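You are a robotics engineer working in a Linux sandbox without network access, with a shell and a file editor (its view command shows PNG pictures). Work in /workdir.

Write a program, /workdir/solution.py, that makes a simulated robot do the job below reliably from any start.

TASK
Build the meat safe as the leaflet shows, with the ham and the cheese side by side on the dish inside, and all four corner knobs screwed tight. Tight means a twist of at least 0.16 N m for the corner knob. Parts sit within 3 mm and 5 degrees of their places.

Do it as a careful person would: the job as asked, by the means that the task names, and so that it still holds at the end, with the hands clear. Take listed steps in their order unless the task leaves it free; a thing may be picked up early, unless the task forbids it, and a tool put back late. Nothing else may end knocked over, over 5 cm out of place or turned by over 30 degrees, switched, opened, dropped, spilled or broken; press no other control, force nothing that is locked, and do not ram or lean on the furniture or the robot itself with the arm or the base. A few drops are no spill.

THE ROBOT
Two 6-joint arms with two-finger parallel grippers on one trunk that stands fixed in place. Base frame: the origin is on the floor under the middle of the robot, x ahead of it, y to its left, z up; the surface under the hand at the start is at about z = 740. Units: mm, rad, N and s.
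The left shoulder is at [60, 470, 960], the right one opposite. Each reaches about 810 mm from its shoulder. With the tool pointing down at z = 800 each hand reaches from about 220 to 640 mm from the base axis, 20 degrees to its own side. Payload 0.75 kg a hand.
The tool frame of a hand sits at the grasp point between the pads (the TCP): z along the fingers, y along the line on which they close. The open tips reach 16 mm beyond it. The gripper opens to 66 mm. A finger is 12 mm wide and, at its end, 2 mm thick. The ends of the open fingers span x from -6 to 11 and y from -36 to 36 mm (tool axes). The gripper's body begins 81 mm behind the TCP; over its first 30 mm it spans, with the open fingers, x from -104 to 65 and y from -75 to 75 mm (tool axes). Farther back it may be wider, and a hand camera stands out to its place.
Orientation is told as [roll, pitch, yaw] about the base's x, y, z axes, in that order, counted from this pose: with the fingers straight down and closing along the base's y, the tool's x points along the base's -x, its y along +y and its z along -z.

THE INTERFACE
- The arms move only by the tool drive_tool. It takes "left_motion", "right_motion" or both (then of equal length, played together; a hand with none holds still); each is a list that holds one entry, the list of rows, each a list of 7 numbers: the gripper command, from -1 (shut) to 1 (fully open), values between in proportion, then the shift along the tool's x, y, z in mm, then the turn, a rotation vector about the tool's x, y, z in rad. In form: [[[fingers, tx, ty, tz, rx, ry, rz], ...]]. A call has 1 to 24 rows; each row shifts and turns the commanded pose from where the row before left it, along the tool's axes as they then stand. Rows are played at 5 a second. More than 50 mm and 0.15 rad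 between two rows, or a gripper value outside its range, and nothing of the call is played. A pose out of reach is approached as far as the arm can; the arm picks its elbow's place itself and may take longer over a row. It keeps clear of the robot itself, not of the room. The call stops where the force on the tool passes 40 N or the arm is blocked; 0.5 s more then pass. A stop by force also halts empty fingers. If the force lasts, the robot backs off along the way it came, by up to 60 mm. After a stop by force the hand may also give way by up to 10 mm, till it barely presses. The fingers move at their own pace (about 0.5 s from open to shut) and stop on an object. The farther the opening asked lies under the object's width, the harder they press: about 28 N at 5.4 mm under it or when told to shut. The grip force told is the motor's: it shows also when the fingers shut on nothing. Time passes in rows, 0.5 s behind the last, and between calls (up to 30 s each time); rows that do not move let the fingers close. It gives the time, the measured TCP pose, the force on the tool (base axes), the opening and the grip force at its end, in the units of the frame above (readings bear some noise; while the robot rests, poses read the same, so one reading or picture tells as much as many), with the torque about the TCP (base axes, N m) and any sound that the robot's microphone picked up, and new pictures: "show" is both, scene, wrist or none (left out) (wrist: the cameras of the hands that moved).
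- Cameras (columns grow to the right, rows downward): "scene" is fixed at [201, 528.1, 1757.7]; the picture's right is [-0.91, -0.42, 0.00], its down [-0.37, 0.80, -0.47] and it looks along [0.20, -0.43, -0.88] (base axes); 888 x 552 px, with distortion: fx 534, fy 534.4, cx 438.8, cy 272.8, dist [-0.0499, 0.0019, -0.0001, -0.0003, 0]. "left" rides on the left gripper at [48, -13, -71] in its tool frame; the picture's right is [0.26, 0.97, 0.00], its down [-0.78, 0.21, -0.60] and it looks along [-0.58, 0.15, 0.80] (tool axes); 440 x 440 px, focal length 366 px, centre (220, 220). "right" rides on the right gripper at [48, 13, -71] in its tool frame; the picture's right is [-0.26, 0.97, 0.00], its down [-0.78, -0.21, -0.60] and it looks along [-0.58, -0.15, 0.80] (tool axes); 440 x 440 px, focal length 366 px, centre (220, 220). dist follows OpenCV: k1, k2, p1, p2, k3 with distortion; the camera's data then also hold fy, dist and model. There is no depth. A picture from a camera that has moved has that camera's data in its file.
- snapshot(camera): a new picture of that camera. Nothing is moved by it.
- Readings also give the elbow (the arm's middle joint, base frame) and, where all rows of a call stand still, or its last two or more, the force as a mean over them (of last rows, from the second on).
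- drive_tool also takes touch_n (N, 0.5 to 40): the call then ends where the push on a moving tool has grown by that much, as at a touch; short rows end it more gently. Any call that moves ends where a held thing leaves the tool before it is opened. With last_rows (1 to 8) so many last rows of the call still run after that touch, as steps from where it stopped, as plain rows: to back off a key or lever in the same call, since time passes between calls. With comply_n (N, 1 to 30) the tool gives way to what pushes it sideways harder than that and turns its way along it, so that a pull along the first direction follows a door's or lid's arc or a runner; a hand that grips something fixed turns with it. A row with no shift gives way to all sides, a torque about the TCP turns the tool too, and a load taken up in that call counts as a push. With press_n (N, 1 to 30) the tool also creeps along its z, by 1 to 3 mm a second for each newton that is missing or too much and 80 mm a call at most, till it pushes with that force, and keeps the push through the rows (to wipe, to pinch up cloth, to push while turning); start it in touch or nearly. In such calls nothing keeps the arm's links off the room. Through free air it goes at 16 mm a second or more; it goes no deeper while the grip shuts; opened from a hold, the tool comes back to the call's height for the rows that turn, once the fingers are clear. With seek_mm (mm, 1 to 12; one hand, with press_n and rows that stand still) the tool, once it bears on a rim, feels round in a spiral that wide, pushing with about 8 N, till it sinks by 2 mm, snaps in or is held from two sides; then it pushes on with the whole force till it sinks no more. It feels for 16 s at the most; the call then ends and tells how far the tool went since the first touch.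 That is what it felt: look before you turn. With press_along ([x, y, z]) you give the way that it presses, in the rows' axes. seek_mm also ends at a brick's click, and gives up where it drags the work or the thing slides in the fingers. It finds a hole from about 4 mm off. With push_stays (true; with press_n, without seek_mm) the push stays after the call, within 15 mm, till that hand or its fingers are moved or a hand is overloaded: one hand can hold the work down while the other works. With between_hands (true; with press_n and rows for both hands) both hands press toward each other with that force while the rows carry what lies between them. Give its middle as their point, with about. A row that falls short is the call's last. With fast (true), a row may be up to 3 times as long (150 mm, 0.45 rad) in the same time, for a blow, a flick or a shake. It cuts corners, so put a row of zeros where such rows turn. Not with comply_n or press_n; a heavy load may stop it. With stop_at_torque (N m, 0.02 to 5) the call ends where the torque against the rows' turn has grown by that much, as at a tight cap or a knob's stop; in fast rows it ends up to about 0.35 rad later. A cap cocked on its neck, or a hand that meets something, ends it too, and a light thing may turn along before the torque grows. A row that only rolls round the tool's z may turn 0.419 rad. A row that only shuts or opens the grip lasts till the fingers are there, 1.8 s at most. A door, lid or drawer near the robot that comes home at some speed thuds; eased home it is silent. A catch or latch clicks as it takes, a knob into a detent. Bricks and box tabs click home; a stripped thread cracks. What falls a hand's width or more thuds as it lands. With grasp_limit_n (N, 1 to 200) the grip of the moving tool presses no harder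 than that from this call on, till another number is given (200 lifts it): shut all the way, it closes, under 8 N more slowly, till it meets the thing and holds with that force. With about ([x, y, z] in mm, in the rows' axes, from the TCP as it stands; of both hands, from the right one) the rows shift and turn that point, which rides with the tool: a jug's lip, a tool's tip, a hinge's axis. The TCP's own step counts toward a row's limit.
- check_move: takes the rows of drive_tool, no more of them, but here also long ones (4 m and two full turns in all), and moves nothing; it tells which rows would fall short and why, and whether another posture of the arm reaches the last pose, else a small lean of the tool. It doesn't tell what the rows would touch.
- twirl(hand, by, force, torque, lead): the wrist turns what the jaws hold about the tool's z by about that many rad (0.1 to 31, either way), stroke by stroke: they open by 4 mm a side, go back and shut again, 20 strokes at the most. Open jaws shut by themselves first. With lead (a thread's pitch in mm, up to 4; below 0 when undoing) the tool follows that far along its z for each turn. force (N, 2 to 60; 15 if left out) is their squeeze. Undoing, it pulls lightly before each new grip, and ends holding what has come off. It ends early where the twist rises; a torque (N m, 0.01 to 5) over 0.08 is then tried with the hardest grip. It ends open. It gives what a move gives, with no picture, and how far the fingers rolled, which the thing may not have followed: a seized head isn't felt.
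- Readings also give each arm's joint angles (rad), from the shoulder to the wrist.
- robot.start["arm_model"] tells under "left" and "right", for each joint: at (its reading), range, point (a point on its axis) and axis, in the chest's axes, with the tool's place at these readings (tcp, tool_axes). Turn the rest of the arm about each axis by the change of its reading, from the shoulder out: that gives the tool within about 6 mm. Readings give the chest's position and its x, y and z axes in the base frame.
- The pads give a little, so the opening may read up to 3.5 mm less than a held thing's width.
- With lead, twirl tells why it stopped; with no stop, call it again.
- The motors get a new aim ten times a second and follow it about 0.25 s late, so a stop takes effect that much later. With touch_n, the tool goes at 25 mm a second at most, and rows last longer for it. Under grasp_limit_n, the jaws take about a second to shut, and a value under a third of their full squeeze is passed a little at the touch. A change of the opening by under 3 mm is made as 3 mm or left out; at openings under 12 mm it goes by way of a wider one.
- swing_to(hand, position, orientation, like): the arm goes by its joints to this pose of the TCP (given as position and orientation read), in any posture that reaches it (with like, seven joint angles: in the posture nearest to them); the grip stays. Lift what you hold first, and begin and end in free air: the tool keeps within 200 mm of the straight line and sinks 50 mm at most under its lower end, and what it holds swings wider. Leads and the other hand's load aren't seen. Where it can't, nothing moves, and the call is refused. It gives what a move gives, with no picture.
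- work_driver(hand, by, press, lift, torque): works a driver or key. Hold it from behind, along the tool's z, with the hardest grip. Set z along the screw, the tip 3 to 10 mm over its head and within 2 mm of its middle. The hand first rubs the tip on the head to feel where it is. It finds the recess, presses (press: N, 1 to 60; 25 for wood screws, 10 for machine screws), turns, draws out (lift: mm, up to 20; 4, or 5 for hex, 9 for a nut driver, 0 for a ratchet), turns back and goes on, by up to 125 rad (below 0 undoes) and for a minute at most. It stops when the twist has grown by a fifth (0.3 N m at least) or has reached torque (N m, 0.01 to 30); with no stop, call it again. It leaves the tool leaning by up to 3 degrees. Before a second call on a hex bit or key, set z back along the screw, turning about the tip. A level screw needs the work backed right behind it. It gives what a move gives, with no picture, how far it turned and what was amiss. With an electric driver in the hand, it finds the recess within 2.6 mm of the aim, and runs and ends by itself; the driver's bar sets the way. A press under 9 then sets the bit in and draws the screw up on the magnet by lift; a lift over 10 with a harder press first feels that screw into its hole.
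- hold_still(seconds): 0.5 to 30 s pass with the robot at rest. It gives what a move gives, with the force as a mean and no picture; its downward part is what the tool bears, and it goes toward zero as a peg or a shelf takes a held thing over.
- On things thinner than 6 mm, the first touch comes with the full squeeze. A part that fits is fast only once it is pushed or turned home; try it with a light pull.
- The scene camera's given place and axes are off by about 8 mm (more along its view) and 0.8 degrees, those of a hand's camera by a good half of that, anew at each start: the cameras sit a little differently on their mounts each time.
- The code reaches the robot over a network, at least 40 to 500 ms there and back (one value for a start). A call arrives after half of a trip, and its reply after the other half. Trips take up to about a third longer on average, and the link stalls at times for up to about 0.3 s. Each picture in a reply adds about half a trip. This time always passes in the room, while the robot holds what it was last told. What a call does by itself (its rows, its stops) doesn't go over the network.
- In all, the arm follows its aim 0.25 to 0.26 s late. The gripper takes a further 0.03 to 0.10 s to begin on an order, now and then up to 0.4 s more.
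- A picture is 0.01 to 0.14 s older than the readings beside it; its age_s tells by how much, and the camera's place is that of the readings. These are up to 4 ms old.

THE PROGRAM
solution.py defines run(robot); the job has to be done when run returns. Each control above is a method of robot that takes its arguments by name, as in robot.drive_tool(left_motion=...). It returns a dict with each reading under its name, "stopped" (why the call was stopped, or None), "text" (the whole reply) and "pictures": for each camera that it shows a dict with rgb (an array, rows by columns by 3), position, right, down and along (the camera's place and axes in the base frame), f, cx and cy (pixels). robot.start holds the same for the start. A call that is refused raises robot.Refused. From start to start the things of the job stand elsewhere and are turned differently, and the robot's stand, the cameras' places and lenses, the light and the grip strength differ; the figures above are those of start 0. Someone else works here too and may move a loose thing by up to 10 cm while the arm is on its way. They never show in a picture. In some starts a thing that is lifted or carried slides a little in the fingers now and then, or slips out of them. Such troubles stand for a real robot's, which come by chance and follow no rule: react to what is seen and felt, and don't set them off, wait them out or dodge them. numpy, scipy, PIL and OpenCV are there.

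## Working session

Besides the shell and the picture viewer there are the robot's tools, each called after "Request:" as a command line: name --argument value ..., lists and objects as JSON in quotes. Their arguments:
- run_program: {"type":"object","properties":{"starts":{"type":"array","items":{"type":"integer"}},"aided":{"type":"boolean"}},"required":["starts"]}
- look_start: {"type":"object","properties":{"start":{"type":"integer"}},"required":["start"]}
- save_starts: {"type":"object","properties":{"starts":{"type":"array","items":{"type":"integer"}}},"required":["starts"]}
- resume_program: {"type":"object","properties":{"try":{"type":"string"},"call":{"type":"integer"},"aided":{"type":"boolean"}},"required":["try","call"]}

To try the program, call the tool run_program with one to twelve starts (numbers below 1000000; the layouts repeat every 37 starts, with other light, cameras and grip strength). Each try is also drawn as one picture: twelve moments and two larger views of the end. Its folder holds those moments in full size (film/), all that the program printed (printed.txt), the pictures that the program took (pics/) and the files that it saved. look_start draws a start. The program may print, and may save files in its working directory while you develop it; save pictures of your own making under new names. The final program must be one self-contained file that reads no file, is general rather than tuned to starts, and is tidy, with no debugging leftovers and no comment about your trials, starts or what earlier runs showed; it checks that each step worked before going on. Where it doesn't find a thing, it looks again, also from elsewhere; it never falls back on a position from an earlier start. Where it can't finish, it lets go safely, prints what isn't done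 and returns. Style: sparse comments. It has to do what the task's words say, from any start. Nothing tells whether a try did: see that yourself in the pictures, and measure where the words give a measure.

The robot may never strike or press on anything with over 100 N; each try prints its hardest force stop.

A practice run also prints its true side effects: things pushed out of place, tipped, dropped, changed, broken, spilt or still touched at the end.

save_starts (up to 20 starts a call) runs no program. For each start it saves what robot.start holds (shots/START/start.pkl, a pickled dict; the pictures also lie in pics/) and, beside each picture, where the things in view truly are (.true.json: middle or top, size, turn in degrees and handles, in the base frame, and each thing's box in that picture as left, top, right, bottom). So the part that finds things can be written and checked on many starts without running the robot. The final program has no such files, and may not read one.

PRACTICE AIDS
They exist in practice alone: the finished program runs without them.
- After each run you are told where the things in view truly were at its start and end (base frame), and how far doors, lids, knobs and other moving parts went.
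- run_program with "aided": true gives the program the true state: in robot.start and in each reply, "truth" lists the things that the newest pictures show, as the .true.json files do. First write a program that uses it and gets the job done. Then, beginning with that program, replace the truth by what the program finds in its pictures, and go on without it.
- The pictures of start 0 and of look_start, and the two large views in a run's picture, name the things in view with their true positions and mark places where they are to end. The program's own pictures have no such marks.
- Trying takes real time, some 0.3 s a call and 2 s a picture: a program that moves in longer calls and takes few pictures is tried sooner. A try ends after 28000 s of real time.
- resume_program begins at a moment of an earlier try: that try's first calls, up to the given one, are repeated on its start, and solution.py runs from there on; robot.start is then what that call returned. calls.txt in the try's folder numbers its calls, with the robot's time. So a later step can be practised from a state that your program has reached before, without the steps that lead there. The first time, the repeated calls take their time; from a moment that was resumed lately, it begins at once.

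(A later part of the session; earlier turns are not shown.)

View /workdir/runs/016_start30/film.png

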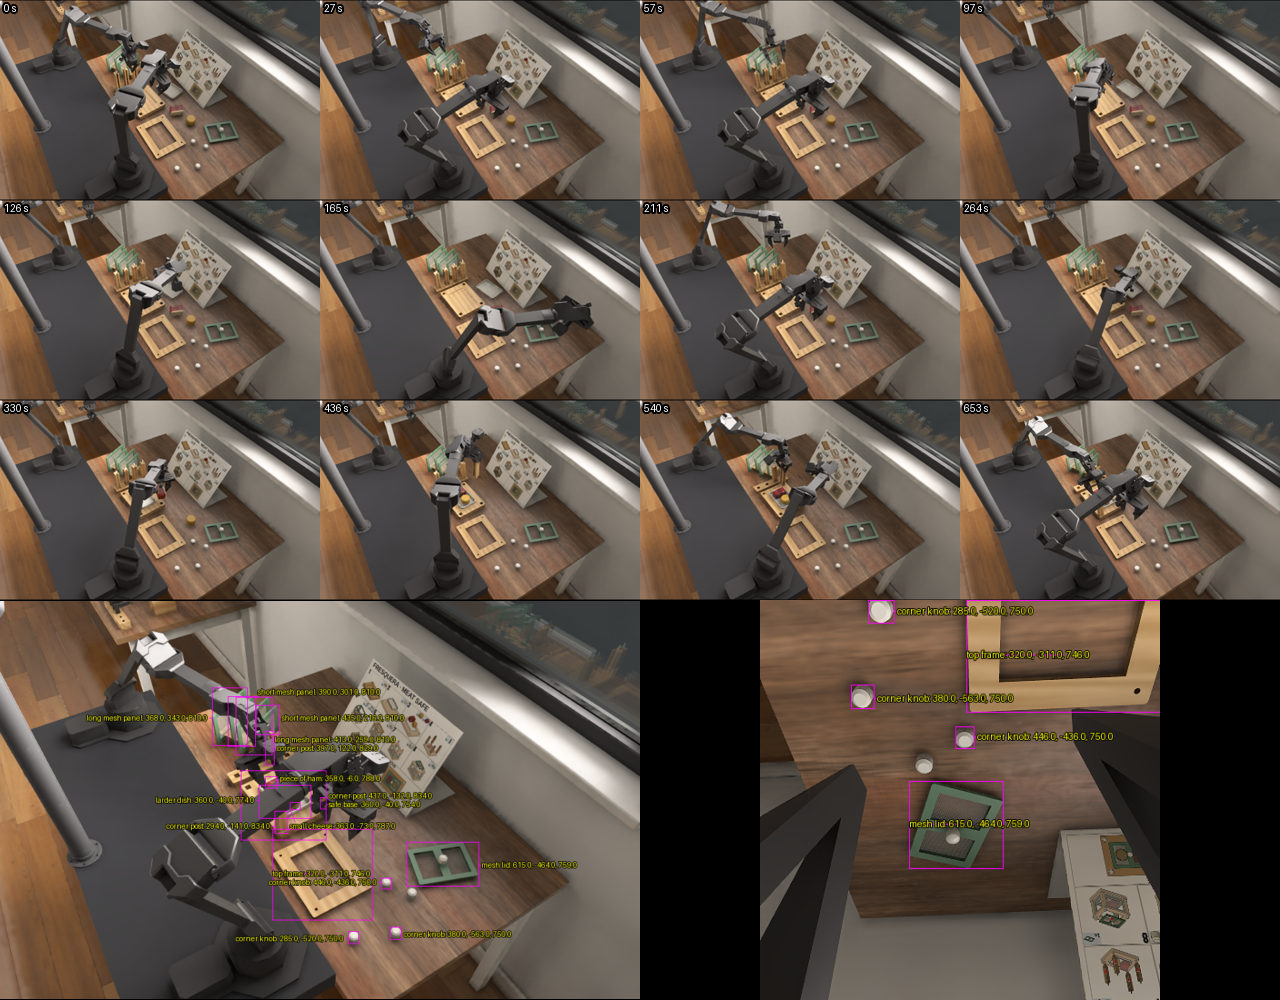

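```bash
cd /workdir && ls && cat mk.sh && wc -l src/*
```

```text
c1.py
c2.py
cal1.pkl
cal1.py
cal2.py
cal3.py
cal4.py
ev.py
exp1.py
exp2.py
exp3.py
exp4.py
exp5.py
fr1.py
kin0.py
lay.py
lib0.py
m1.py
m2.py
m3.py
m4.py
m5.py
mk.sh
montage.py
off.py
pics
pl1.py
plot.py
runs
shots
solution.py
src
start0
t1.py
t2.py
t3.py
t4.py
v
vw.py
#!/bin/bash
cd /workdir; cat src/[1-9]*.py src/dev.py $1 > solution.py; python3 -c "import ast;ast.parse(open('solution.py').read())"
  128 src/10_math.py
  182 src/20_arm.py
  309 src/30_vision.py
  159 src/40_parts.py
   59 src/50_calib.py
  137 src/60_rig.py
  142 src/70_survey.py
   97 src/75_plan.py
  182 src/80_handle.py
   38 src/85_job.py
   40 src/dev.py
 1473 total
```

```bash
cd /workdir && cat src/10_math.py src/20_arm.py
```

```text
"""Builds the meat safe with both arms. Units: mm, rad, N; poses are 4x4 matrices."""
import collections
import itertools

import cv2
import numpy as np
from scipy.optimize import least_squares
from scipy.spatial.transform import Rotation

inv = np.linalg.inv
norm = np.linalg.norm
rad = np.radians
TABLE = 740.0
DOWN = np.diag([-1.0, 1.0, -1.0])


class Failed(Exception):
    """A step could not be done."""


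class Stopped(Failed):
    """The robot ended a move early."""


# ---------------------------------------------------------------- geometry

def rot_x(a):
    c, s = np.cos(a), np.sin(a)
    return np.array([[1, 0, 0], [0, c, -s], [0, s, c]])


def rot_y(a):
    c, s = np.cos(a), np.sin(a)
    return np.array([[c, 0, s], [0, 1, 0], [-s, 0, c]])


def rot_z(a):
    c, s = np.cos(a), np.sin(a)
    return np.array([[c, -s, 0], [s, c, 0], [0, 0, 1]])


def pose(p=(0, 0, 0), R=None):
    T = np.eye(4)
    T[:3, 3] = p
    if R is not None:
        T[:3, :3] = R
    return T


def flat(x, y, z, yaw=0.0):
    return pose((x, y, z), rot_z(yaw))


def twist(v):
    return pose(v[:3], cv2.Rodrigues(np.array(v[3:6], float))[0])


def untwist(T):
    return np.r_[T[:3, 3], Rotation.from_matrix(T[:3, :3]).as_rotvec()]


def apply(T, points):
    return np.asarray(points, float) @ T[:3, :3].T + T[:3, 3]


def shifted(T, d):
    return pose(T[:3, 3] + d, T[:3, :3])


def raised(T, dz):
    return shifted(T, (0, 0, dz))


def blend(A, B, t):
    turn = untwist(inv(A) @ B)[3:]
    return pose(A[:3, 3] * (1 - t) + B[:3, 3] * t, A[:3, :3] @ cv2.Rodrigues(turn * t)[0])


def wrap(a, period=2 * np.pi):
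    return (a + period / 2) % period - period / 2


def yaw_of(T):
    return np.arctan2(T[1, 0], T[0, 0])


def lean_of(T):
    return np.arccos(np.clip(T[2, 2], -1, 1))


def hand(p, yaw=0.0, tilt=0.0, roll=0.0):
    """Tool pose: fingers down, then tipped by tilt toward the heading yaw."""
    return pose(p, rot_z(yaw) @ rot_y(-tilt) @ rot_x(roll) @ DOWN)


def boxes(*corners):
    """Boxes given by their low and high corners, each as a 3x5 array of axes, middle and half sizes."""
    return np.array([np.c_[np.eye(3), np.add(a, b) / 2, np.abs(np.subtract(b, a)) / 2] for a, b in corners]).reshape(-1, 3, 5)


def moved(T, B):
    out = np.concatenate([T[:3, :3] @ B[:, :, :4], B[:, :, 4:]], axis=2)
    out[:, :, 3] += T[:3, 3]
    return out


def gap(A, B, enough=60.0):
    """The least separation of any box of A from any of B; below zero where they overlap."""
    d = B[None, :, :, 3] - A[:, None, :, 3]
    rough = (np.abs(np.einsum("abi,bij->abj", d, B[:, :, :3])) - B[:, :, 4]).max(2) - norm(A[:, :, 4], axis=1)[:, None]
    i, j = np.nonzero(rough < enough)
    if not len(i):
        return enough
    a, b = A[i], B[j]
    u, v = a[:, :, :3].transpose(0, 2, 1), b[:, :, :3].transpose(0, 2, 1)
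    axes = np.concatenate([u, v, np.cross(u[:, :, None], v[:, None]).reshape(-1, 9, 3) + 1e-9], axis=1)
    axes /= norm(axes, axis=2, keepdims=True)
    apart = np.abs(axes @ d[i, j][..., None]) - np.abs(axes @ a[:, :, :3]) @ a[:, :, 4:] - np.abs(axes @ b[:, :, :3]) @ b[:, :, 4:]
    return min(enough, apart.max(1).min())


def hidden(points, eye, B):
    """Which points the boxes hide from the eye."""
    start = np.einsum("pbi,bij->pbj", points[:, None] - B[:, :, 3], B[:, :, :3])
    ray = np.einsum("bi,bij->bj", eye - B[:, :, 3], B[:, :, :3]) - start + 1e-9
    a, b = (0.35 - B[:, :, 4] - start) / ray, (B[:, :, 4] - 0.35 - start) / ray
    enter, leave = np.minimum(a, b).max(2), np.maximum(a, b).min(2)
    return ((enter < leave) & (leave > 0) & (enter < 1)).any(1)


# ---------------------------------------------------------------- arms

UPPER = np.array([59.55, 0.0, 300.0])
FOREARM = 300.0
TOOL = 199.8
OPEN = 66.0
LOW = np.array([-3.0, -1.7, 0.40, -2.9, 0.22, -2.99])
HIGH = np.array([3.0, 1.16, 3.0, 2.9, 2.14, 2.99])
FINGER = boxes(((-7.5, 0, 16), (8.5, 4.5, 9)), ((-10.5, 0, 9), (10.5, 9, -3)), ((-15, 0, -3), (15, 15, -20)),
               ((-20, 0, -20), (20, 23, -40)), ((-25, 0, -40), (25, 31, -62)))
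GRIPPER = boxes(((-22, -75, -60), (22, 75, -105)), ((35, -33, -62), (66, 33, -97)), ((-105, -25, -86), (-45, 25, -142)),
                ((-60, -34, -81), (50, 34, -135)), ((-34, -34, -135), (34, 34, -225)))
LIMB = boxes(((-32, -32, -20), (32, 32, FOREARM + 20)))


def fingers(opening):
    one = moved(pose((0, opening / 2, 0)), FINGER)
    return np.concatenate([one, moved(pose(R=np.diag([1.0, -1.0, 1.0])), one)])


class Arm:
    """One arm: its calibrated kinematics, and motion that allows for sag and joint friction."""

    def __init__(self, rig, side):
        self.rig, self.side = rig, side
        model = rig.robot.start["arm_model"][side]
        self.shoulder = np.add(model["point"][1], (0, 0, round(rig.robot.start["chest position"][2])))
        self.sign = np.sign(model["axis"][0][2])
        self.read(rig.robot.start)
        picture = rig.robot.start["pictures"][side]
        self.nominal_mount = inv(self.forward(self.q)) @ camera_pose(picture)
        self.calibrate(np.zeros(17))
        self.sag = np.array([0, -17, -12, 0, 3, 0]) * 1e-3
        self.band = np.array([5, 11.5, 10, 4, 3, 6.5]) * 1e-3
        self.cmd = self.q + self.sag
        self.synced = False
        self.opening = OPEN
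        self.held = None

    def calibrate(self, v):
        """v: joint offsets (6), camera mount error (6), shift (3) and tilt (2) of the arm's foot."""
        self.errors = v
        self.mount = self.nominal_mount @ twist(v[6:12])
        self.root = pose(self.shoulder) @ twist(np.r_[v[12:17], 0]) @ pose(-self.shoulder)
        self.unroot = inv(self.root)

    def links(self, q):
        A = rot_z(self.sign * q[0]) @ rot_y(q[1])
        B = A @ rot_y(q[2])
        R = B @ rot_z(self.sign * q[3]) @ rot_y(q[4]) @ rot_z(self.sign * q[5])
        elbow = self.shoulder + A @ UPPER
        wrist = elbow + B[:, 2] * FOREARM
        return pose(elbow, B), pose(wrist + R[:, 2] * TOOL, R)

    def forward(self, q):
        return self.links(q)[1]

    def body(self, q=None, opening=None, load=None):
        """Boxes round forearm, gripper and fingers, and round a load given in the tool's axes."""
        forearm, T = (self.root @ link for link in self.links((self.q if q is None else q) + self.errors[:6]))
        parts = [GRIPPER, fingers(self.width if opening is None else opening)] + ([] if load is None else [load])
        return np.concatenate([moved(forearm, LIMB), moved(T, np.concatenate(parts))])

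    def inverse(self, T):
        w = T[:3, 3] - TOOL * T[:3, 2] - self.shoulder
        upper, kink = norm(UPPER), np.arctan2(UPPER[0], UPPER[2])
        c = (w @ w - upper ** 2 - FOREARM ** 2) / (2 * upper * FOREARM)
        if abs(c) >= 1:
            return None
        bend, waist = np.arccos(c), np.arctan2(w[1], w[0])
        lift = np.arctan2(norm(w[:2]), w[2]) - np.arctan2(FOREARM * np.sin(bend), upper + FOREARM * c)
        M = (rot_z(waist) @ rot_y(lift + bend)).T @ T[:3, :3]
        return np.array([self.sign * waist, lift - kink, bend + kink, self.sign * np.arctan2(M[1, 2], M[0, 2]),
                         np.arccos(np.clip(M[2, 2], -1, 1)), self.sign * np.arctan2(M[2, 1], -M[2, 0])])

    def tool(self, q=None):
        """Where the TCP truly is at the readings q."""
        return self.root @ self.forward((self.q if q is None else q) + self.errors[:6])

    def joints(self, T, margin=0.0):
        """The readings at which the TCP truly is at T, or None if out of reach."""
        q = self.inverse(self.unroot @ T)
        if q is None:
            return None
        q = q - self.errors[:6]
        room = margin * np.array([0, 0.2, 1, 1, 1, 0.7])
        return q if np.all(q > LOW + room) and np.all(q < HIGH - room) else None

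    def read(self, reply):
        side = self.side
        q = np.array(reply[side + "_joint angles"])[[0, 1, 3, 4, 5, 6]]
        told = pose(reply[side + "_position"], Rotation.from_euler("xyz", reply[side + "_orientation"]).as_matrix() @ DOWN)
        here = self.forward(q)
        weight = np.array([14, 14, 14, 2500, 2500, 2500])
        J = np.array([untwist(inv(here) @ self.forward(q + 1e-5 * e)) / 1e-5 * weight for e in np.eye(6)]).T
        self.q = q + np.linalg.solve(J.T @ J + 2500 ** 2 * np.eye(6), J.T @ (untwist(inv(here) @ told) * weight))
        self.width = reply[side + "_grip_width"]
        self.force = np.array(reply[side + "_wrist_force"])

    def lose_sync(self):
        self.cmd, self.synced = self.q + self.sag, False

    def sync(self):
        """In free air, makes the commanded pose known again."""
        if not self.synced:
            self.swing(self.q)

    def swing(self, q):
        cmd = q + self.sag
        T = self.forward(cmd)
        angles = Rotation.from_matrix(T[:3, :3] @ DOWN).as_euler("xyz")
        self.rig.call("swing_to", hand=self.side, position=T[:3, 3].tolist(), orientation=angles.tolist(),
                      like=np.insert(cmd, 2, 0).tolist())
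        self.cmd, self.synced = cmd, True

    def play(self, cmds, rest=0, **options):
        """Drives through the commanded joint angles cmds, one row each."""
        grip = 2 * self.opening / OPEN - 1
        rows, T = [], self.forward(self.cmd)
        for cmd in cmds:
            goal = self.forward(cmd)
            step = untwist(inv(T) @ goal)
            parts = int(max(norm(step[:3]) / 49, norm(step[3:]) / 0.148)) + 1
            way = [blend(T, goal, k / parts) for k in range(parts + 1)]
            rows += [[grip] + untwist(inv(a) @ b).tolist() for a, b in zip(way, way[1:])]
            T, self.cmd = goal, cmd
        rows += [[grip] + [0.0] * 6] * rest
        for k in range(0, len(rows), 24):
            reply = self.rig.call("drive_tool", **{self.side + "_motion": [rows[k:k + 24]]}, **options)
            if reply["stopped"]:
                self.lose_sync()
                raise Stopped(f"{self.side} arm stopped: {reply['stopped']}")

    def line(self, q, goal, step):
        """Joint angles along the straight way from q to the pose goal; None if the way leaves the arm's reach."""
        start = self.tool(q)
        gap = untwist(inv(start) @ goal)
        count = int(max(norm(gap[:3]) / step, norm(gap[3:]) / min(0.13, step / 150))) + 1
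        way = [self.joints(blend(start, goal, k / count), -0.04) for k in range(1, count + 1)]
        if any(w is None for w in way) or np.abs(np.diff([q] + way, axis=0)).max() > 0.4:
            return None
        return way

    def follow(self, way, rest=0):
        """Goes through the joint angles of way, leading each joint by its friction."""
        cmds, last = [], self.q
        lead = np.clip(self.cmd - self.q - self.sag, -self.band, self.band)
        for q in way:
            lead = np.clip(lead + 4 * (q - last), -self.band, self.band)
            cmds.append(q + self.sag + lead)
            last = q
        self.play(cmds, rest)
        if self.synced and norm(self.tool()[:3, 3] - self.tool(last)[:3, 3]) < 14:
            miss = np.clip(self.cmd - self.q - self.sag - lead, -0.01, 0.01) * (np.abs(lead) > 0.95 * self.band)
            self.sag = self.sag + 0.2 * miss
            self.band = np.clip(self.band + 0.06 * miss * np.sign(lead), 0.001, 0.03)

    def move(self, *goals, step=25.0, rest=0):
        """Straight moves, step mm a row."""
        way = [self.q]
        for goal in goals:
            part = self.line(way[-1], goal, step)
            if part is None:
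                raise Failed(f"{self.side} arm cannot reach {goal[:3, 3].round()}")
            way += part
        self.follow(way[1:], rest)

    def miss(self, goal, tip):
        """Shift and turn (base axes) that the point tip of the tool still lacks."""
        T = self.tool()
        return apply(goal, tip) - apply(T, tip), untwist(pose(R=goal[:3, :3] @ T[:3, :3].T))[3:]

    def jaws(self, opening, force=200, rest=2):
        self.opening = float(np.clip(opening, 0, OPEN))
        self.play([], rest, grasp_limit_n=force)


def camera_pose(picture):
    u, _, vt = np.linalg.svd(np.array([picture["right"], picture["down"], picture["along"]], float).T)
    return pose(picture["position"], u @ vt)
```

```bash
cd /workdir && cat src/30_vision.py src/40_parts.py
```

```text
# ---------------------------------------------------------------- seeing

BRIGHT = np.array([0.45, 0.45, 0.1])
TILTS = (0, 0.2, 0.35, 0.5, 0.6, 0.7, 0.8, 0.9, -0.2, -0.35, -0.5, -0.6, -0.7)
UP = np.array([0.0, 0.0, 1.0])
FINGER_OUTLINE = np.array([(x, y, z) for z, half, thick in ((17, 7, 4), (-30, 18, 22), (-62, 26, 34))
                           for x in (-half, half) for y in (-1, thick)], float)
Grasp = collections.namedtuple("Grasp", "cost pose entry")


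class Shape:
    """Sample points on a part's edges, with boxes for the room it takes (solid) and for what it hides (opaque).

    An edge point has a place, a direction, the normals of its two faces, a flag for when both faces show (1 the
    first is the brighter, 0 either may be, -1 no edge is seen) and a tint: the colour that the part has more of
    than its surroundings. Pure parts are seen by that colour alone.
    """

    def __init__(self, tint, solid, opaque=None, pure=False, top=None):
        self.tint, self.pure = np.array(tint, float), pure
        self.top = self.tint if top is None else top
        self.solid, self.opaque = solid, solid if opaque is None else opaque
        self.edges = np.zeros((0, 16))
        self.hulls = []

    def hold(self, width, opening, spots, force=200, rise=30, tilts=TILTS, leans=(0,), core=slice(None)):
        """Lists the grasps at the spots (place, heading, cost). A tool that leans rights the part as it shuts."""
        self.width, self.opening, self.force, self.rise, self.grasps = width, opening, force, rise, []
        for (place, yaw, cost), tilt, lean in itertools.product(spots, tilts, leans):
            G, pivot = hand(place, yaw, tilt), pose((*place[:2], place[2] - 12))
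            entry = pivot @ twist(np.r_[0, 0, 0, lean * np.cross(UP, G[:3, 1])]) @ inv(pivot) @ G
            if lean:
                entry = raised(entry, max(0, 3 - gap(moved(entry, fingers(opening)), boxes(((-300, -300, -99), (300, 300, 0))))))
            if gap(moved(entry, GRIPPER), self.solid) > 4 and gap(moved(entry, fingers(opening)), self.solid[core]) > 0.5:
                self.grasps.append(Grasp(cost + 2 * tilt ** 2 + 0.3 * (tilt < 0) + 5 * abs(lean), G, entry))
        self.grasps.sort(key=lambda g: g.cost)

    def line(self, a, b, first, second, crease, step=4.0, trim=1.0):
        a, b = np.array(a, float), np.array(b, float)
        length = norm(b - a)
        count = max(1, round((length - 2 * trim) / step))
        t = trim + (np.arange(count) + 0.5) / count * (length - 2 * trim)
        d = (b - a) / length
        tint = self.top if first[2] > 0.9 else self.tint
        rows = np.hstack([a + t[:, None] * d, np.tile(np.r_[d, first, second, crease, tint], (count, 1))])
        self.edges = np.vstack([self.edges, rows])

    def rim(self, outline, z, facing=1, crease=1, step=4.0, trim=1.0):
        """outline runs anticlockwise round solid material, clockwise round a hole."""
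        for a, b in zip(outline, np.roll(outline, -1, 0)):
            out = np.array([b[1] - a[1], a[0] - b[0], 0]) / norm(b - a)
            self.line((*a, z), (*b, z), facing * UP, out, crease, step, trim)

    def uprights(self, outline, low, high, crease=0, step=6.0):
        for before, a, after in zip(np.roll(outline, 1, 0), outline, np.roll(outline, -1, 0)):
            faces = [np.array([d[1], -d[0], 0]) / norm(d) for d in (a - before, after - a)]
            self.line((*a, low), (*a, high), *faces, crease, step)

    def hull(self, points, tint, count=48):
        """A rounded part of the shape, whose outline depends on where it is seen from."""
        self.hulls.append((points, np.broadcast_to(tint, points.shape), count))

    def seen_from(self, eye):
        rows = [self.edges]
        for body, tints, count in self.hulls:
            rays = body - eye
            axes = np.linalg.svd(rays.mean(0)[None])[2]
            order = cv2.convexHull((rays @ axes[1:].T / (rays @ axes[:1].T)).astype(np.float32), returnPoints=False)[:, 0]
            ring = body[order]
            sides = np.roll(ring, -1, 0) - ring
            ends = np.cumsum(norm(sides, axis=1))
            marks = np.arange(0.5, count) / count * ends[-1]
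            k = np.searchsorted(ends, marks)
            along = sides[k] / norm(sides[k], axis=1)[:, None]
            points = ring[k] + sides[k] + along * (marks - ends[k])[:, None]
            front = (eye - points) / norm(eye - points, axis=1)[:, None]
            out = np.cross(along, front)
            out *= (np.sign((out * (points - ring.mean(0))).sum(1)) / norm(out, axis=1))[:, None]
            rows.append(np.c_[points, along, front, out - 0.3 * front, -np.ones(count), tints[order[k]]])
        return np.vstack(rows)


def turned(*profile):
    """Points on a round body with these radii and heights."""
    return np.vstack([np.c_[circle(radius, 32), np.full(32, z)] for radius, z in profile])


def rectangle(half_x, half_y, x=0.0, y=0.0):
    return np.array([(1, -1), (1, 1), (-1, 1), (-1, -1)]) * (half_x, half_y) + (x, y)


def circle(radius, count=16, x=0.0, y=0.0):
    a = np.arange(count) * 2 * np.pi / count
    return np.c_[np.cos(a), np.sin(a)] * radius / np.cos(np.pi / count) + (x, y)


class Thing:
    def __init__(self, name, shape, T=None):
        self.name, self.shape, self.T = name, shape, T
        self.grip = None


class View:
    """A hand camera's picture with the camera's calibrated pose."""

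    def __init__(self, picture, arm):
        self.rgb, self.arm, self.q = picture["rgb"], arm, arm.q.copy()
        self.f, self.centre = picture["f"], np.array([picture["cx"], picture["cy"]]) - 0.5
        self.size = np.array(self.rgb.shape[1::-1])
        self.image = cv2.GaussianBlur(self.rgb.astype(np.float32), (0, 0), 0.7)
        self.T = arm.tool() @ arm.mount
        self.blockers = arm.rig.other(arm).body()
        self.free = np.ones(self.rgb.shape[:2], np.uint8)
        for side in (-1, 1):
            finger = apply(arm.tool(), (FINGER_OUTLINE + (0, arm.width / 2, 0)) * (1, side, 1))
            cv2.fillConvexPoly(self.free, cv2.convexHull(self.project(finger)[0].astype(np.int32)), 0)

    def project(self, points, T=None):
        local = apply(inv(self.T if T is None else T), points)
        return local[..., :2] / np.maximum(local[..., 2:], 1) * self.f + self.centre, local

    def shows(self, uv):
        inside = np.all((uv > 3) & (uv < self.size - 4), axis=-1)
        at = np.clip(uv + 0.5, 0, self.size - 1).astype(int)
        return inside & (self.free[at[..., 1], at[..., 0]] > 0)

    def on_plane(self, uv, z):
        rays = np.c_[(np.atleast_2d(uv) - self.centre) / self.f, np.ones(len(np.atleast_2d(uv)))] @ self.T[:3, :3].T
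        return self.T[:3, 3] + rays * (z - self.T[2, 3]) / np.minimum(rays[:, 2:], -1e-3)


def opaque(things):
    return np.concatenate([boxes()] + [moved(t.T, t.shape.opaque) for t in things if t.T is not None])


def solid(things):
    return np.concatenate([boxes()] + [moved(t.T, t.shape.solid) for t in things if t.T is not None])


def outline(view, thing, T, camera, cover):
    """The edge points of thing at T that face the camera: places on it, pixels, normals and expected colour steps."""
    eye = apply(inv(T), camera[:3, 3])
    E = thing.shape.seen_from(eye)
    sight = eye - E[:, :3]
    sight /= norm(sight, axis=1)[:, None]
    a, b = (sight * E[:, 6:9]).sum(1), (sight * E[:, 9:12]).sum(1)
    crease = (a > 0) & (b > 0)
    keep = (np.maximum(a, b) > 0.04) & ~(crease & (E[:, 12] < 0))
    keep[keep] = ~hidden(apply(T, E[keep, :3]), camera[:3, 3], cover)
    E, a, crease = E[keep], a[keep], crease[keep]
    uv = view.project(apply(T, E[:, :3]), camera)[0]
    along = view.project(apply(T, E[:, :3] + 0.1 * E[:, 3:6]), camera)[0] - uv
    normal = along[:, ::-1] * (1, -1) / (norm(along, axis=1)[:, None] + 1e-12)
    face, edge = np.where(a[:, None] > 0, E[:, 6:9], E[:, 9:12]), np.where(a[:, None] > 0, E[:, 9:12], E[:, 6:9])
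    into = (edge * face).sum(1)[:, None] * face - edge
    inward = view.project(apply(T, E[:, :3] + 0.1 * into), camera)[0] - uv
    normal *= np.where((inward * normal).sum(1) < 0, -1, 1)[:, None]
    want = np.where(crease[:, None], E[:, 12:13] * BRIGHT, np.where(a[:, None] > 0, E[:, 13:], thing.shape.tint))
    return E[:, :3], uv, normal, want


def find_edges(view, uv, normal, want, pure, reach):
    """Looks along each normal for the likeliest edge; gives its offset in pixels and its contrast."""
    t = np.arange(-reach - 1.5, reach + 1.6, 0.5)
    profile = 0
    for k in (-1.2, 0, 1.2):
        grid = ((uv + k * normal[:, ::-1] * (1, -1))[:, None] + t[:, None] * normal[:, None]).astype(np.float32)
        profile = profile + cv2.remap(view.image, grid, None, cv2.INTER_LINEAR, borderMode=cv2.BORDER_REPLICATE) / 3
    step = profile[:, 4:] - profile[:, :-4]
    level = (profile[:, 4:] + profile[:, :-4]) / 2 + 20
    t = t[2:-2]
    agree = (step / level * want[:, None]).sum(2)
    size = norm(step, axis=2)
    contrast = size / level.mean(2) / 1.73
    if pure:
        size = contrast = np.where(want.min(1, keepdims=True) < -1, agree, contrast)
    peak = np.zeros(size.shape, bool)
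    peak[:, 1:-1] = (size[:, 1:-1] >= size[:, :-2]) & (size[:, 1:-1] > size[:, 2:])
    contrast = np.clip(contrast, 0, 0.3) * peak * np.where(agree < -0.01, 0.15, 1)
    j = np.clip((contrast * np.exp(-(t / reach) ** 2)).argmax(1), 1, len(t) - 2)
    i = np.arange(len(uv))
    a, b, c = size[i, j - 1], size[i, j], size[i, j + 1]
    return t[j] + 0.5 * np.clip(0.5 * (a - c) / np.minimum(a - 2 * b + c, -1e-9), -1, 1), contrast[i, j]


class Freedom:
    """Lets things move together: sigma is how far, along and about the axes of frame."""

    def __init__(self, things, sigma, frame=None):
        self.things = list(things)
        self.frame = (self.things[0].T if frame is None else frame).copy()
        self.sigma = np.maximum(np.array(sigma, float), [1e-3] * 3 + [1e-6] * 3)
        self.x = np.zeros(6)
        self.spread = self.sigma

    def motion(self):
        return self.frame @ twist(self.x) @ inv(self.frame)


def resting(things, shift, turn, frame=None, height=0.3):
    return Freedom(things, (shift, shift, height, 0, 0, turn), frame)


STEADY = (0.3, 0.3, 0.3, 1e-3, 1e-3, 1e-3)
LOOSE = (1.0, 1.0, 1.0, 4e-3, 4e-3, 4e-3)
FINE = (4, 3, 2.5, 2)
WIDE = (10, 7, 5, 3.5, 2.5, 2)


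def fit(views, freedoms, world, reaches=FINE, camera=STEADY):
    """Moves the freed things till their edges lie on those in the views; gives each one's share of edges found."""
    things = list(dict.fromkeys(t for f in freedoms for t in f.things))
    world = list(dict.fromkeys(list(world) + things))
    first = {t: t.T.copy() for t in things}
    eyes = [Freedom([], camera, v.T) for v in views]
    blocks = list(freedoms) + eyes
    prior = np.concatenate([b.sigma for b in blocks]) ** -2

    def place():
        for t in things:
            t.T = first[t]
            for f in reversed(freedoms):
                if t in f.things:
                    t.T = f.motion() @ t.T

    for reach in reaches:
        matches, shown = [], dict.fromkeys(things, 0)
        for view, eye in zip(views, eyes):
            cover = np.concatenate([opaque(world), view.blockers])
            for t in things:
                points, uv, normal, want = outline(view, t, t.T, eye.frame @ twist(eye.x), cover)
                ok = view.shows(uv + reach * normal) & view.shows(uv - reach * normal)
                if not ok.any():
                    continue
                points, uv, normal = points[ok], uv[ok], normal[ok]
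                offset, contrast = find_edges(view, uv, normal, want[ok], t.shape.pure, reach)
                shown[t] += len(points)
                ok = contrast > 0.035
                matches.append((view, eye, t, points[ok], normal[ok], (uv + offset[:, None] * normal)[ok],
                                np.minimum(contrast[ok] / 0.15, 1)))
        for _ in range(4):
            x = np.concatenate([b.x for b in blocks])
            H, g, found = np.diag(prior), prior * x, dict.fromkeys(things, 0)
            for view, eye, t, points, normal, target, trust in matches:
                C = eye.frame @ twist(eye.x)
                X = apply(t.T, points)
                uv, local = view.project(X, C)
                r = ((uv - target) * normal).sum(1)
                slope = np.c_[normal, -(normal * local[:, :2]).sum(1) / local[:, 2]] * view.f / local[:, 2:] @ C[:3, :3].T
                J = np.zeros((len(r), len(x)))
                for k, b in enumerate(blocks):
                    if b is eye or t in b.things:
                        F = b.frame @ twist(b.x)
                        part = np.c_[slope @ b.frame[:3, :3], np.cross(X - F[:3, 3], slope) @ b.frame[:3, :3]]
                        J[:, 6 * k:6 * k + 6] = -part if b is eye else part
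                w = trust / (1 + (r / (0.25 * reach)) ** 2) / (0.35 * reach) ** 2
                H += J.T @ (J * w[:, None])
                g += J.T @ (w * r)
                found[t] += (np.abs(r) < 1.1).sum()
            x = x - np.linalg.solve(H, g)
            for k, b in enumerate(blocks):
                b.x = x[6 * k:6 * k + 6]
            place()
    covariance = inv(H)
    for k, b in enumerate(blocks):
        b.covariance = covariance[6 * k:6 * k + 6, 6 * k:6 * k + 6]
        b.spread = np.sqrt(np.diag(b.covariance))
    for t in things:
        t.found, t.shown = found[t], shown[t]
    return [found[t] / max(shown[t], 12) for t in things]


def scan(views, things, frame, half, yaws, step, keep=3):
    """Tries the things, as one body, on a grid in frame's x-y plane; gives the motions that suit the views best."""
    xs, ys = (np.arange(-int(h / step), int(h / step) + 1) * step for h in np.broadcast_to(half, 2))
    grid = np.array([(x, y, 0) for x in xs for y in ys], float) @ frame[:3, :3].T
    scores = np.zeros((len(yaws), len(grid)))
    turns = [frame @ pose(R=rot_z(a)) @ inv(frame) for a in yaws]
    for view in views:
        blur = np.clip(0.55 * step * view.f / norm(frame[:3, 3] - view.T[:3, 3]), 1.0, 7.0)
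        soft = cv2.GaussianBlur(np.log(view.image + 20), (0, 0), blur) * blur * 2.5 / 8
        slopes = np.stack([cv2.Sobel(soft, -1, 1, 0), cv2.Sobel(soft, -1, 0, 1)], 2).reshape(*soft.shape[:2], 6)
        usable = cv2.erode(view.free, np.ones((3, 3)), iterations=int(blur), borderValue=0)
        slopes *= usable[..., None]
        shifts = (grid @ view.T[:3, :3]).astype(np.float32)
        for thing, (k, turn) in itertools.product(things, enumerate(turns)):
            T = turn @ thing.T
            points, _, normal, want = outline(view, thing, T, view.T, moved(turn, opaque(things)))
            pick = np.nonzero(want.any(1))[0]
            pick = pick[::max(1, len(pick) * len(things) // 110)]
            if not len(pick):
                continue
            local = view.project(apply(T, points[pick]))[1].astype(np.float32)[None] + shifts[:, None]
            uv = local[..., :2] / np.maximum(local[..., 2:], 1) * np.float32(view.f) + view.centre.astype(np.float32)
            weights = (normal[pick, :, None] * want[pick, None, :]).reshape(-1, 6).astype(np.float32)
            value = 0
            for channels in (slice(0, 3), slice(3, 6)):
                seen = cv2.remap(np.ascontiguousarray(slopes[..., channels]), uv, None, cv2.INTER_LINEAR)
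                value = value + np.einsum("gpc,pc->gp", seen, weights[:, channels])
            scores[k] += np.clip(value / 0.3, -0.7, 1).sum(1)
    best = []
    for _ in range(keep):
        k, j = np.unravel_index(scores.argmax(), scores.shape)
        best.append(pose(grid[j]) @ turns[k])
        near = np.abs(np.arange(len(yaws)) - k) <= 2
        scores[np.ix_(near, norm(grid - grid[j], axis=1) < 3.1 * step)] = -np.inf
    return best


# ---------------------------------------------------------------- the parts

WOOD = (0.0, 1.5, -1.5)
GREEN = (-1.6, 1.6, 0.0)
RED = (1.5, -1.5, 0.0)
YELLOW = (0.5, 0.7, -1.2)
STEEL = (-0.6, 0.0, 1.0)
WHITE = (0.1, 0.3, 0.6)
BASE_TOP = 28.6
RECESS = 3.0
POST_HEIGHT = 124.0
TENON = 14.0
STUD = 24.0
BOARD = 12.0
RACK_TOP = 22.0
CORNERS = np.array([(97.0, 72.0), (-97.0, 72.0), (-97.0, -72.0), (97.0, -72.0)])
QUARTERS = np.arange(4) * np.pi / 2
LEANS = (0, 0.15, -0.15, 0.28, -0.28, 0.38, -0.38)
ALL_ROUND = np.arange(16) * np.pi / 8
POST_ROW = (-90, -30, 30, 90)
PANEL_ROW = (-72, -24, 24, 72)
STUD_BODY = turned((2.9, POST_HEIGHT), (2.9, POST_HEIGHT + STUD - 1), (2.0, POST_HEIGHT + STUD))


def slab(half_x, half_y, low, high, x=0.0, y=0.0):
    return (x - half_x, y - half_y, low), (x + half_x, y + half_y, high)


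def walls(half_x, half_y, width, low, high):
    return [slab(half_x, width / 2, low, high, y=side * (half_y - width / 2)) for side in (-1, 1)] + \
           [slab(width / 2, half_y, low, high, x=side * (half_x - width / 2)) for side in (-1, 1)]


def along_walls(half_x, half_y, z, corner):
    """Places to take a tray or frame by a side; the middle of a long side is best."""
    offsets = lambda half: np.linspace(corner - half, half - corner, 5)
    return [((d, side * half_y, z), yaw, (d / 35) ** 2) for yaw in QUARTERS[::2] for side in (-1, 1) for d in offsets(half_x)] + \
           [((side * half_x, d, z), yaw, 1 + (d / 35) ** 2) for yaw in QUARTERS[1::2] for side in (-1, 1) for d in offsets(half_y)]


def base_shape():
    """Origin: middle of the top face, x along its length."""
    s = Shape(WOOD, boxes(slab(115, 90, -BASE_TOP, -RECESS), *walls(115, 90, 38, -BASE_TOP, 0)), top=BRIGHT)
    s.rim(rectangle(115, 90), 0, step=6, trim=8)
    for x, y in CORNERS:
        s.rim(rectangle(8.25, 8.25, x, y)[::-1], 0, step=3, trim=1.5)
    return s


def frame_shape():
    """Origin: middle of the top face."""
    s = Shape(WOOD, boxes(*walls(115, 90, 37.3, -BOARD, 0)), top=BRIGHT)
    s.rim(rectangle(115, 90), 0, step=6, trim=8)
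    s.rim(rectangle(77.7, 52.7)[::-1], 0, step=6, trim=3)
    for x, y in CORNERS:
        s.rim(circle(3.8, 8, x, y)[::-1], 0, trim=0)
    s.hold(37.3, 56, along_walls(96.3, 71.3, 7, 40))
    return s


def post_shape():
    """Origin: middle of the shoulder above the tenon; the grooves face +x and +y."""
    tenon = slab(7.5, 7.5, -TENON, 0)
    core = [((*low, 0), (*high, POST_HEIGHT)) for low, high in
            (((-13, -13), (6, 6)), ((-13, -13), (13, -4)), ((-13, -13), (-4, 13)), ((4, 4), (13, 13)))]
    s = Shape(WOOD, boxes(tenon, slab(13, 13, 0, POST_HEIGHT), slab(3, 3, POST_HEIGHT, POST_HEIGHT + STUD)),
              boxes(tenon, *core, slab(2.2, 2.2, POST_HEIGHT + 1, POST_HEIGHT + STUD - 1)), top=BRIGHT)
    section = np.array([(13, -13), (13, -4), (6, -4), (6, 4), (13, 4), (13, 13),
                        (4, 13), (4, 6), (-4, 6), (-4, 13), (-13, 13), (-13, -13)], float)
    s.rim(section, POST_HEIGHT, crease=0, step=2.5)
    s.rim(section, 0, facing=-1, crease=-1, step=2.5)
    s.uprights(section, 1, POST_HEIGHT - 1)
    s.rim(rectangle(7.5, 7.5), -TENON, facing=-1, crease=-1, step=2.5, trim=2)
    s.uprights(rectangle(7.5, 7.5), 2 - TENON, 0, step=2.5)
    s.hull(STUD_BODY, STEEL, 20)
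    s.hold(26, 44, [((0, 0, z), yaw, (106 - z) / 100) for z in (106, 90) for yaw in QUARTERS], rise=TENON + 25)
    return s


def panel_shape(half, border=15.0):
    """Origin: middle of the lower edge, x along it."""
    bars = [slab(half, 3, z, z + border) for z in (0, POST_HEIGHT - border)] + \
           [slab(border / 2, 3, 0, POST_HEIGHT, x=side * (half - border / 2)) for side in (-1, 1)]
    s = Shape(GREEN, boxes(slab(half, 3, 0, POST_HEIGHT)), boxes(*bars), pure=True)
    s.rim(rectangle(half, 3), POST_HEIGHT, crease=0, step=5)
    s.rim(rectangle(half, 3), 0, facing=-1, crease=-1, step=5)
    s.uprights(rectangle(half, 3), 1, POST_HEIGHT - 1, crease=-1)
    s.hold(6, 26, [((x, 0, POST_HEIGHT - 6), yaw, (x / 45) ** 2) for x in np.arange(-4, 5) * 13.0 if abs(x) < half - 24
                   for yaw in QUARTERS[::2]], rise=40)
    return s


def lid_shape():
    """Origin: middle of the underside of its flange."""
    s = Shape(GREEN, boxes(slab(83, 58, 0, 8), slab(77, 52, -6, 0), slab(11, 11, 8, 32)), pure=True)
    s.rim(rectangle(83, 58), 8, crease=-1, step=5, trim=5)
    s.rim(rectangle(83, 58), 0, facing=-1, crease=-1, step=5, trim=5)
    for x in (-39.8, 39.8):
        s.rim(rectangle(27.8, 43, x)[::-1], 8, crease=-1, step=6, trim=3)
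    s.hold(22, 46, [((0, 0, 28.5), yaw, 0) for yaw in ALL_ROUND], core=slice(0, 2))
    return s


def dish_shape():
    """Origin: middle of the foot."""
    s = Shape(WHITE, boxes(slab(72, 47, 0, 3), *walls(75, 50, 3, 0, 18)), boxes(slab(71, 46, 0, 17)))
    s.rim(rectangle(75, 49.7), 17, crease=-1, trim=13)
    s.rim(rectangle(74, 49), 0.5, facing=-1, crease=-1, trim=13)
    s.hold(3, 20, along_walls(73.5, 48.5, 23, 26), leans=LEANS)
    return s


def round_shape(tint, pure, *profile):
    """Origin: middle of the foot."""
    radius, height = np.max(profile, axis=0)
    s = Shape(tint, boxes(slab(radius, radius, 0, height)), boxes(slab(0.6 * radius, 0.6 * radius, 1, height - 1)), pure)
    s.hull(turned(*profile), tint)
    return s


def cheese_shape():
    s = round_shape(YELLOW, True, (24.8, 0), (26.5, 3), (26.5, 31), (23.4, 36))
    s.hold(53, 66, [((0, 0, 27), yaw, 0) for yaw in ALL_ROUND], force=5, core=slice(0))
    return s


def knob_shape():
    s = round_shape(WHITE, False, (12, 0), (12.2, 17), (8, 21))
    s.hold(24.5, 42, [((0, 0, 19.5), yaw, 0) for yaw in ALL_ROUND], tilts=[0], core=slice(0))
    return s


def ham_shape():
    """Origin: middle of the foot, y along its length, the fat toward +x."""
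    s = Shape(RED, boxes(slab(25, 37, 0, 35)), boxes(slab(15, 26, 2, 33)), pure=True)
    body = np.array([(a * (x - inset), b * (y - inset), z) for inset, z in ((2.5, 0), (0, 5), (0, 33), (2.5, 38))
                     for a in (-1, 1) for b in (-1, 1) for x, y in ((24.5, 32), (20.5, 36))])
    s.hull(body, np.where(body[:, :1] > 0, np.where(np.abs(body[:, 1:2]) < 33, BRIGHT, 0), RED))
    s.line((15.5, -31, 38), (15.5, 31, 38), UP, (0.2, 0, -1), -1)
    s.hold(50, 66, [((0, y, 29), yaw, abs(y) / 8) for y in (0, -10, 10) for yaw in QUARTERS[1::2]], force=5, leans=LEANS)
    return s


def rack_shape(half_x, half_y, height):
    """Origin: middle of the foot."""
    s = Shape(WOOD, boxes(slab(half_x, half_y, 0, height)), top=BRIGHT)
    s.rim(rectangle(half_x, half_y), height, trim=6)
    return s


def post_row_shape():
    """The post rack with the studs of its four posts, which stand out better than wood on wood."""
    s = rack_shape(115, 25, RACK_TOP)
    for x in POST_ROW:
        s.hull(STUD_BODY + (x, 0, RACK_TOP), STEEL, 16)
        s.opaque = np.concatenate([s.opaque, boxes(slab(13, 13, RACK_TOP, RACK_TOP + POST_HEIGHT - 1, x))])
    return s
```

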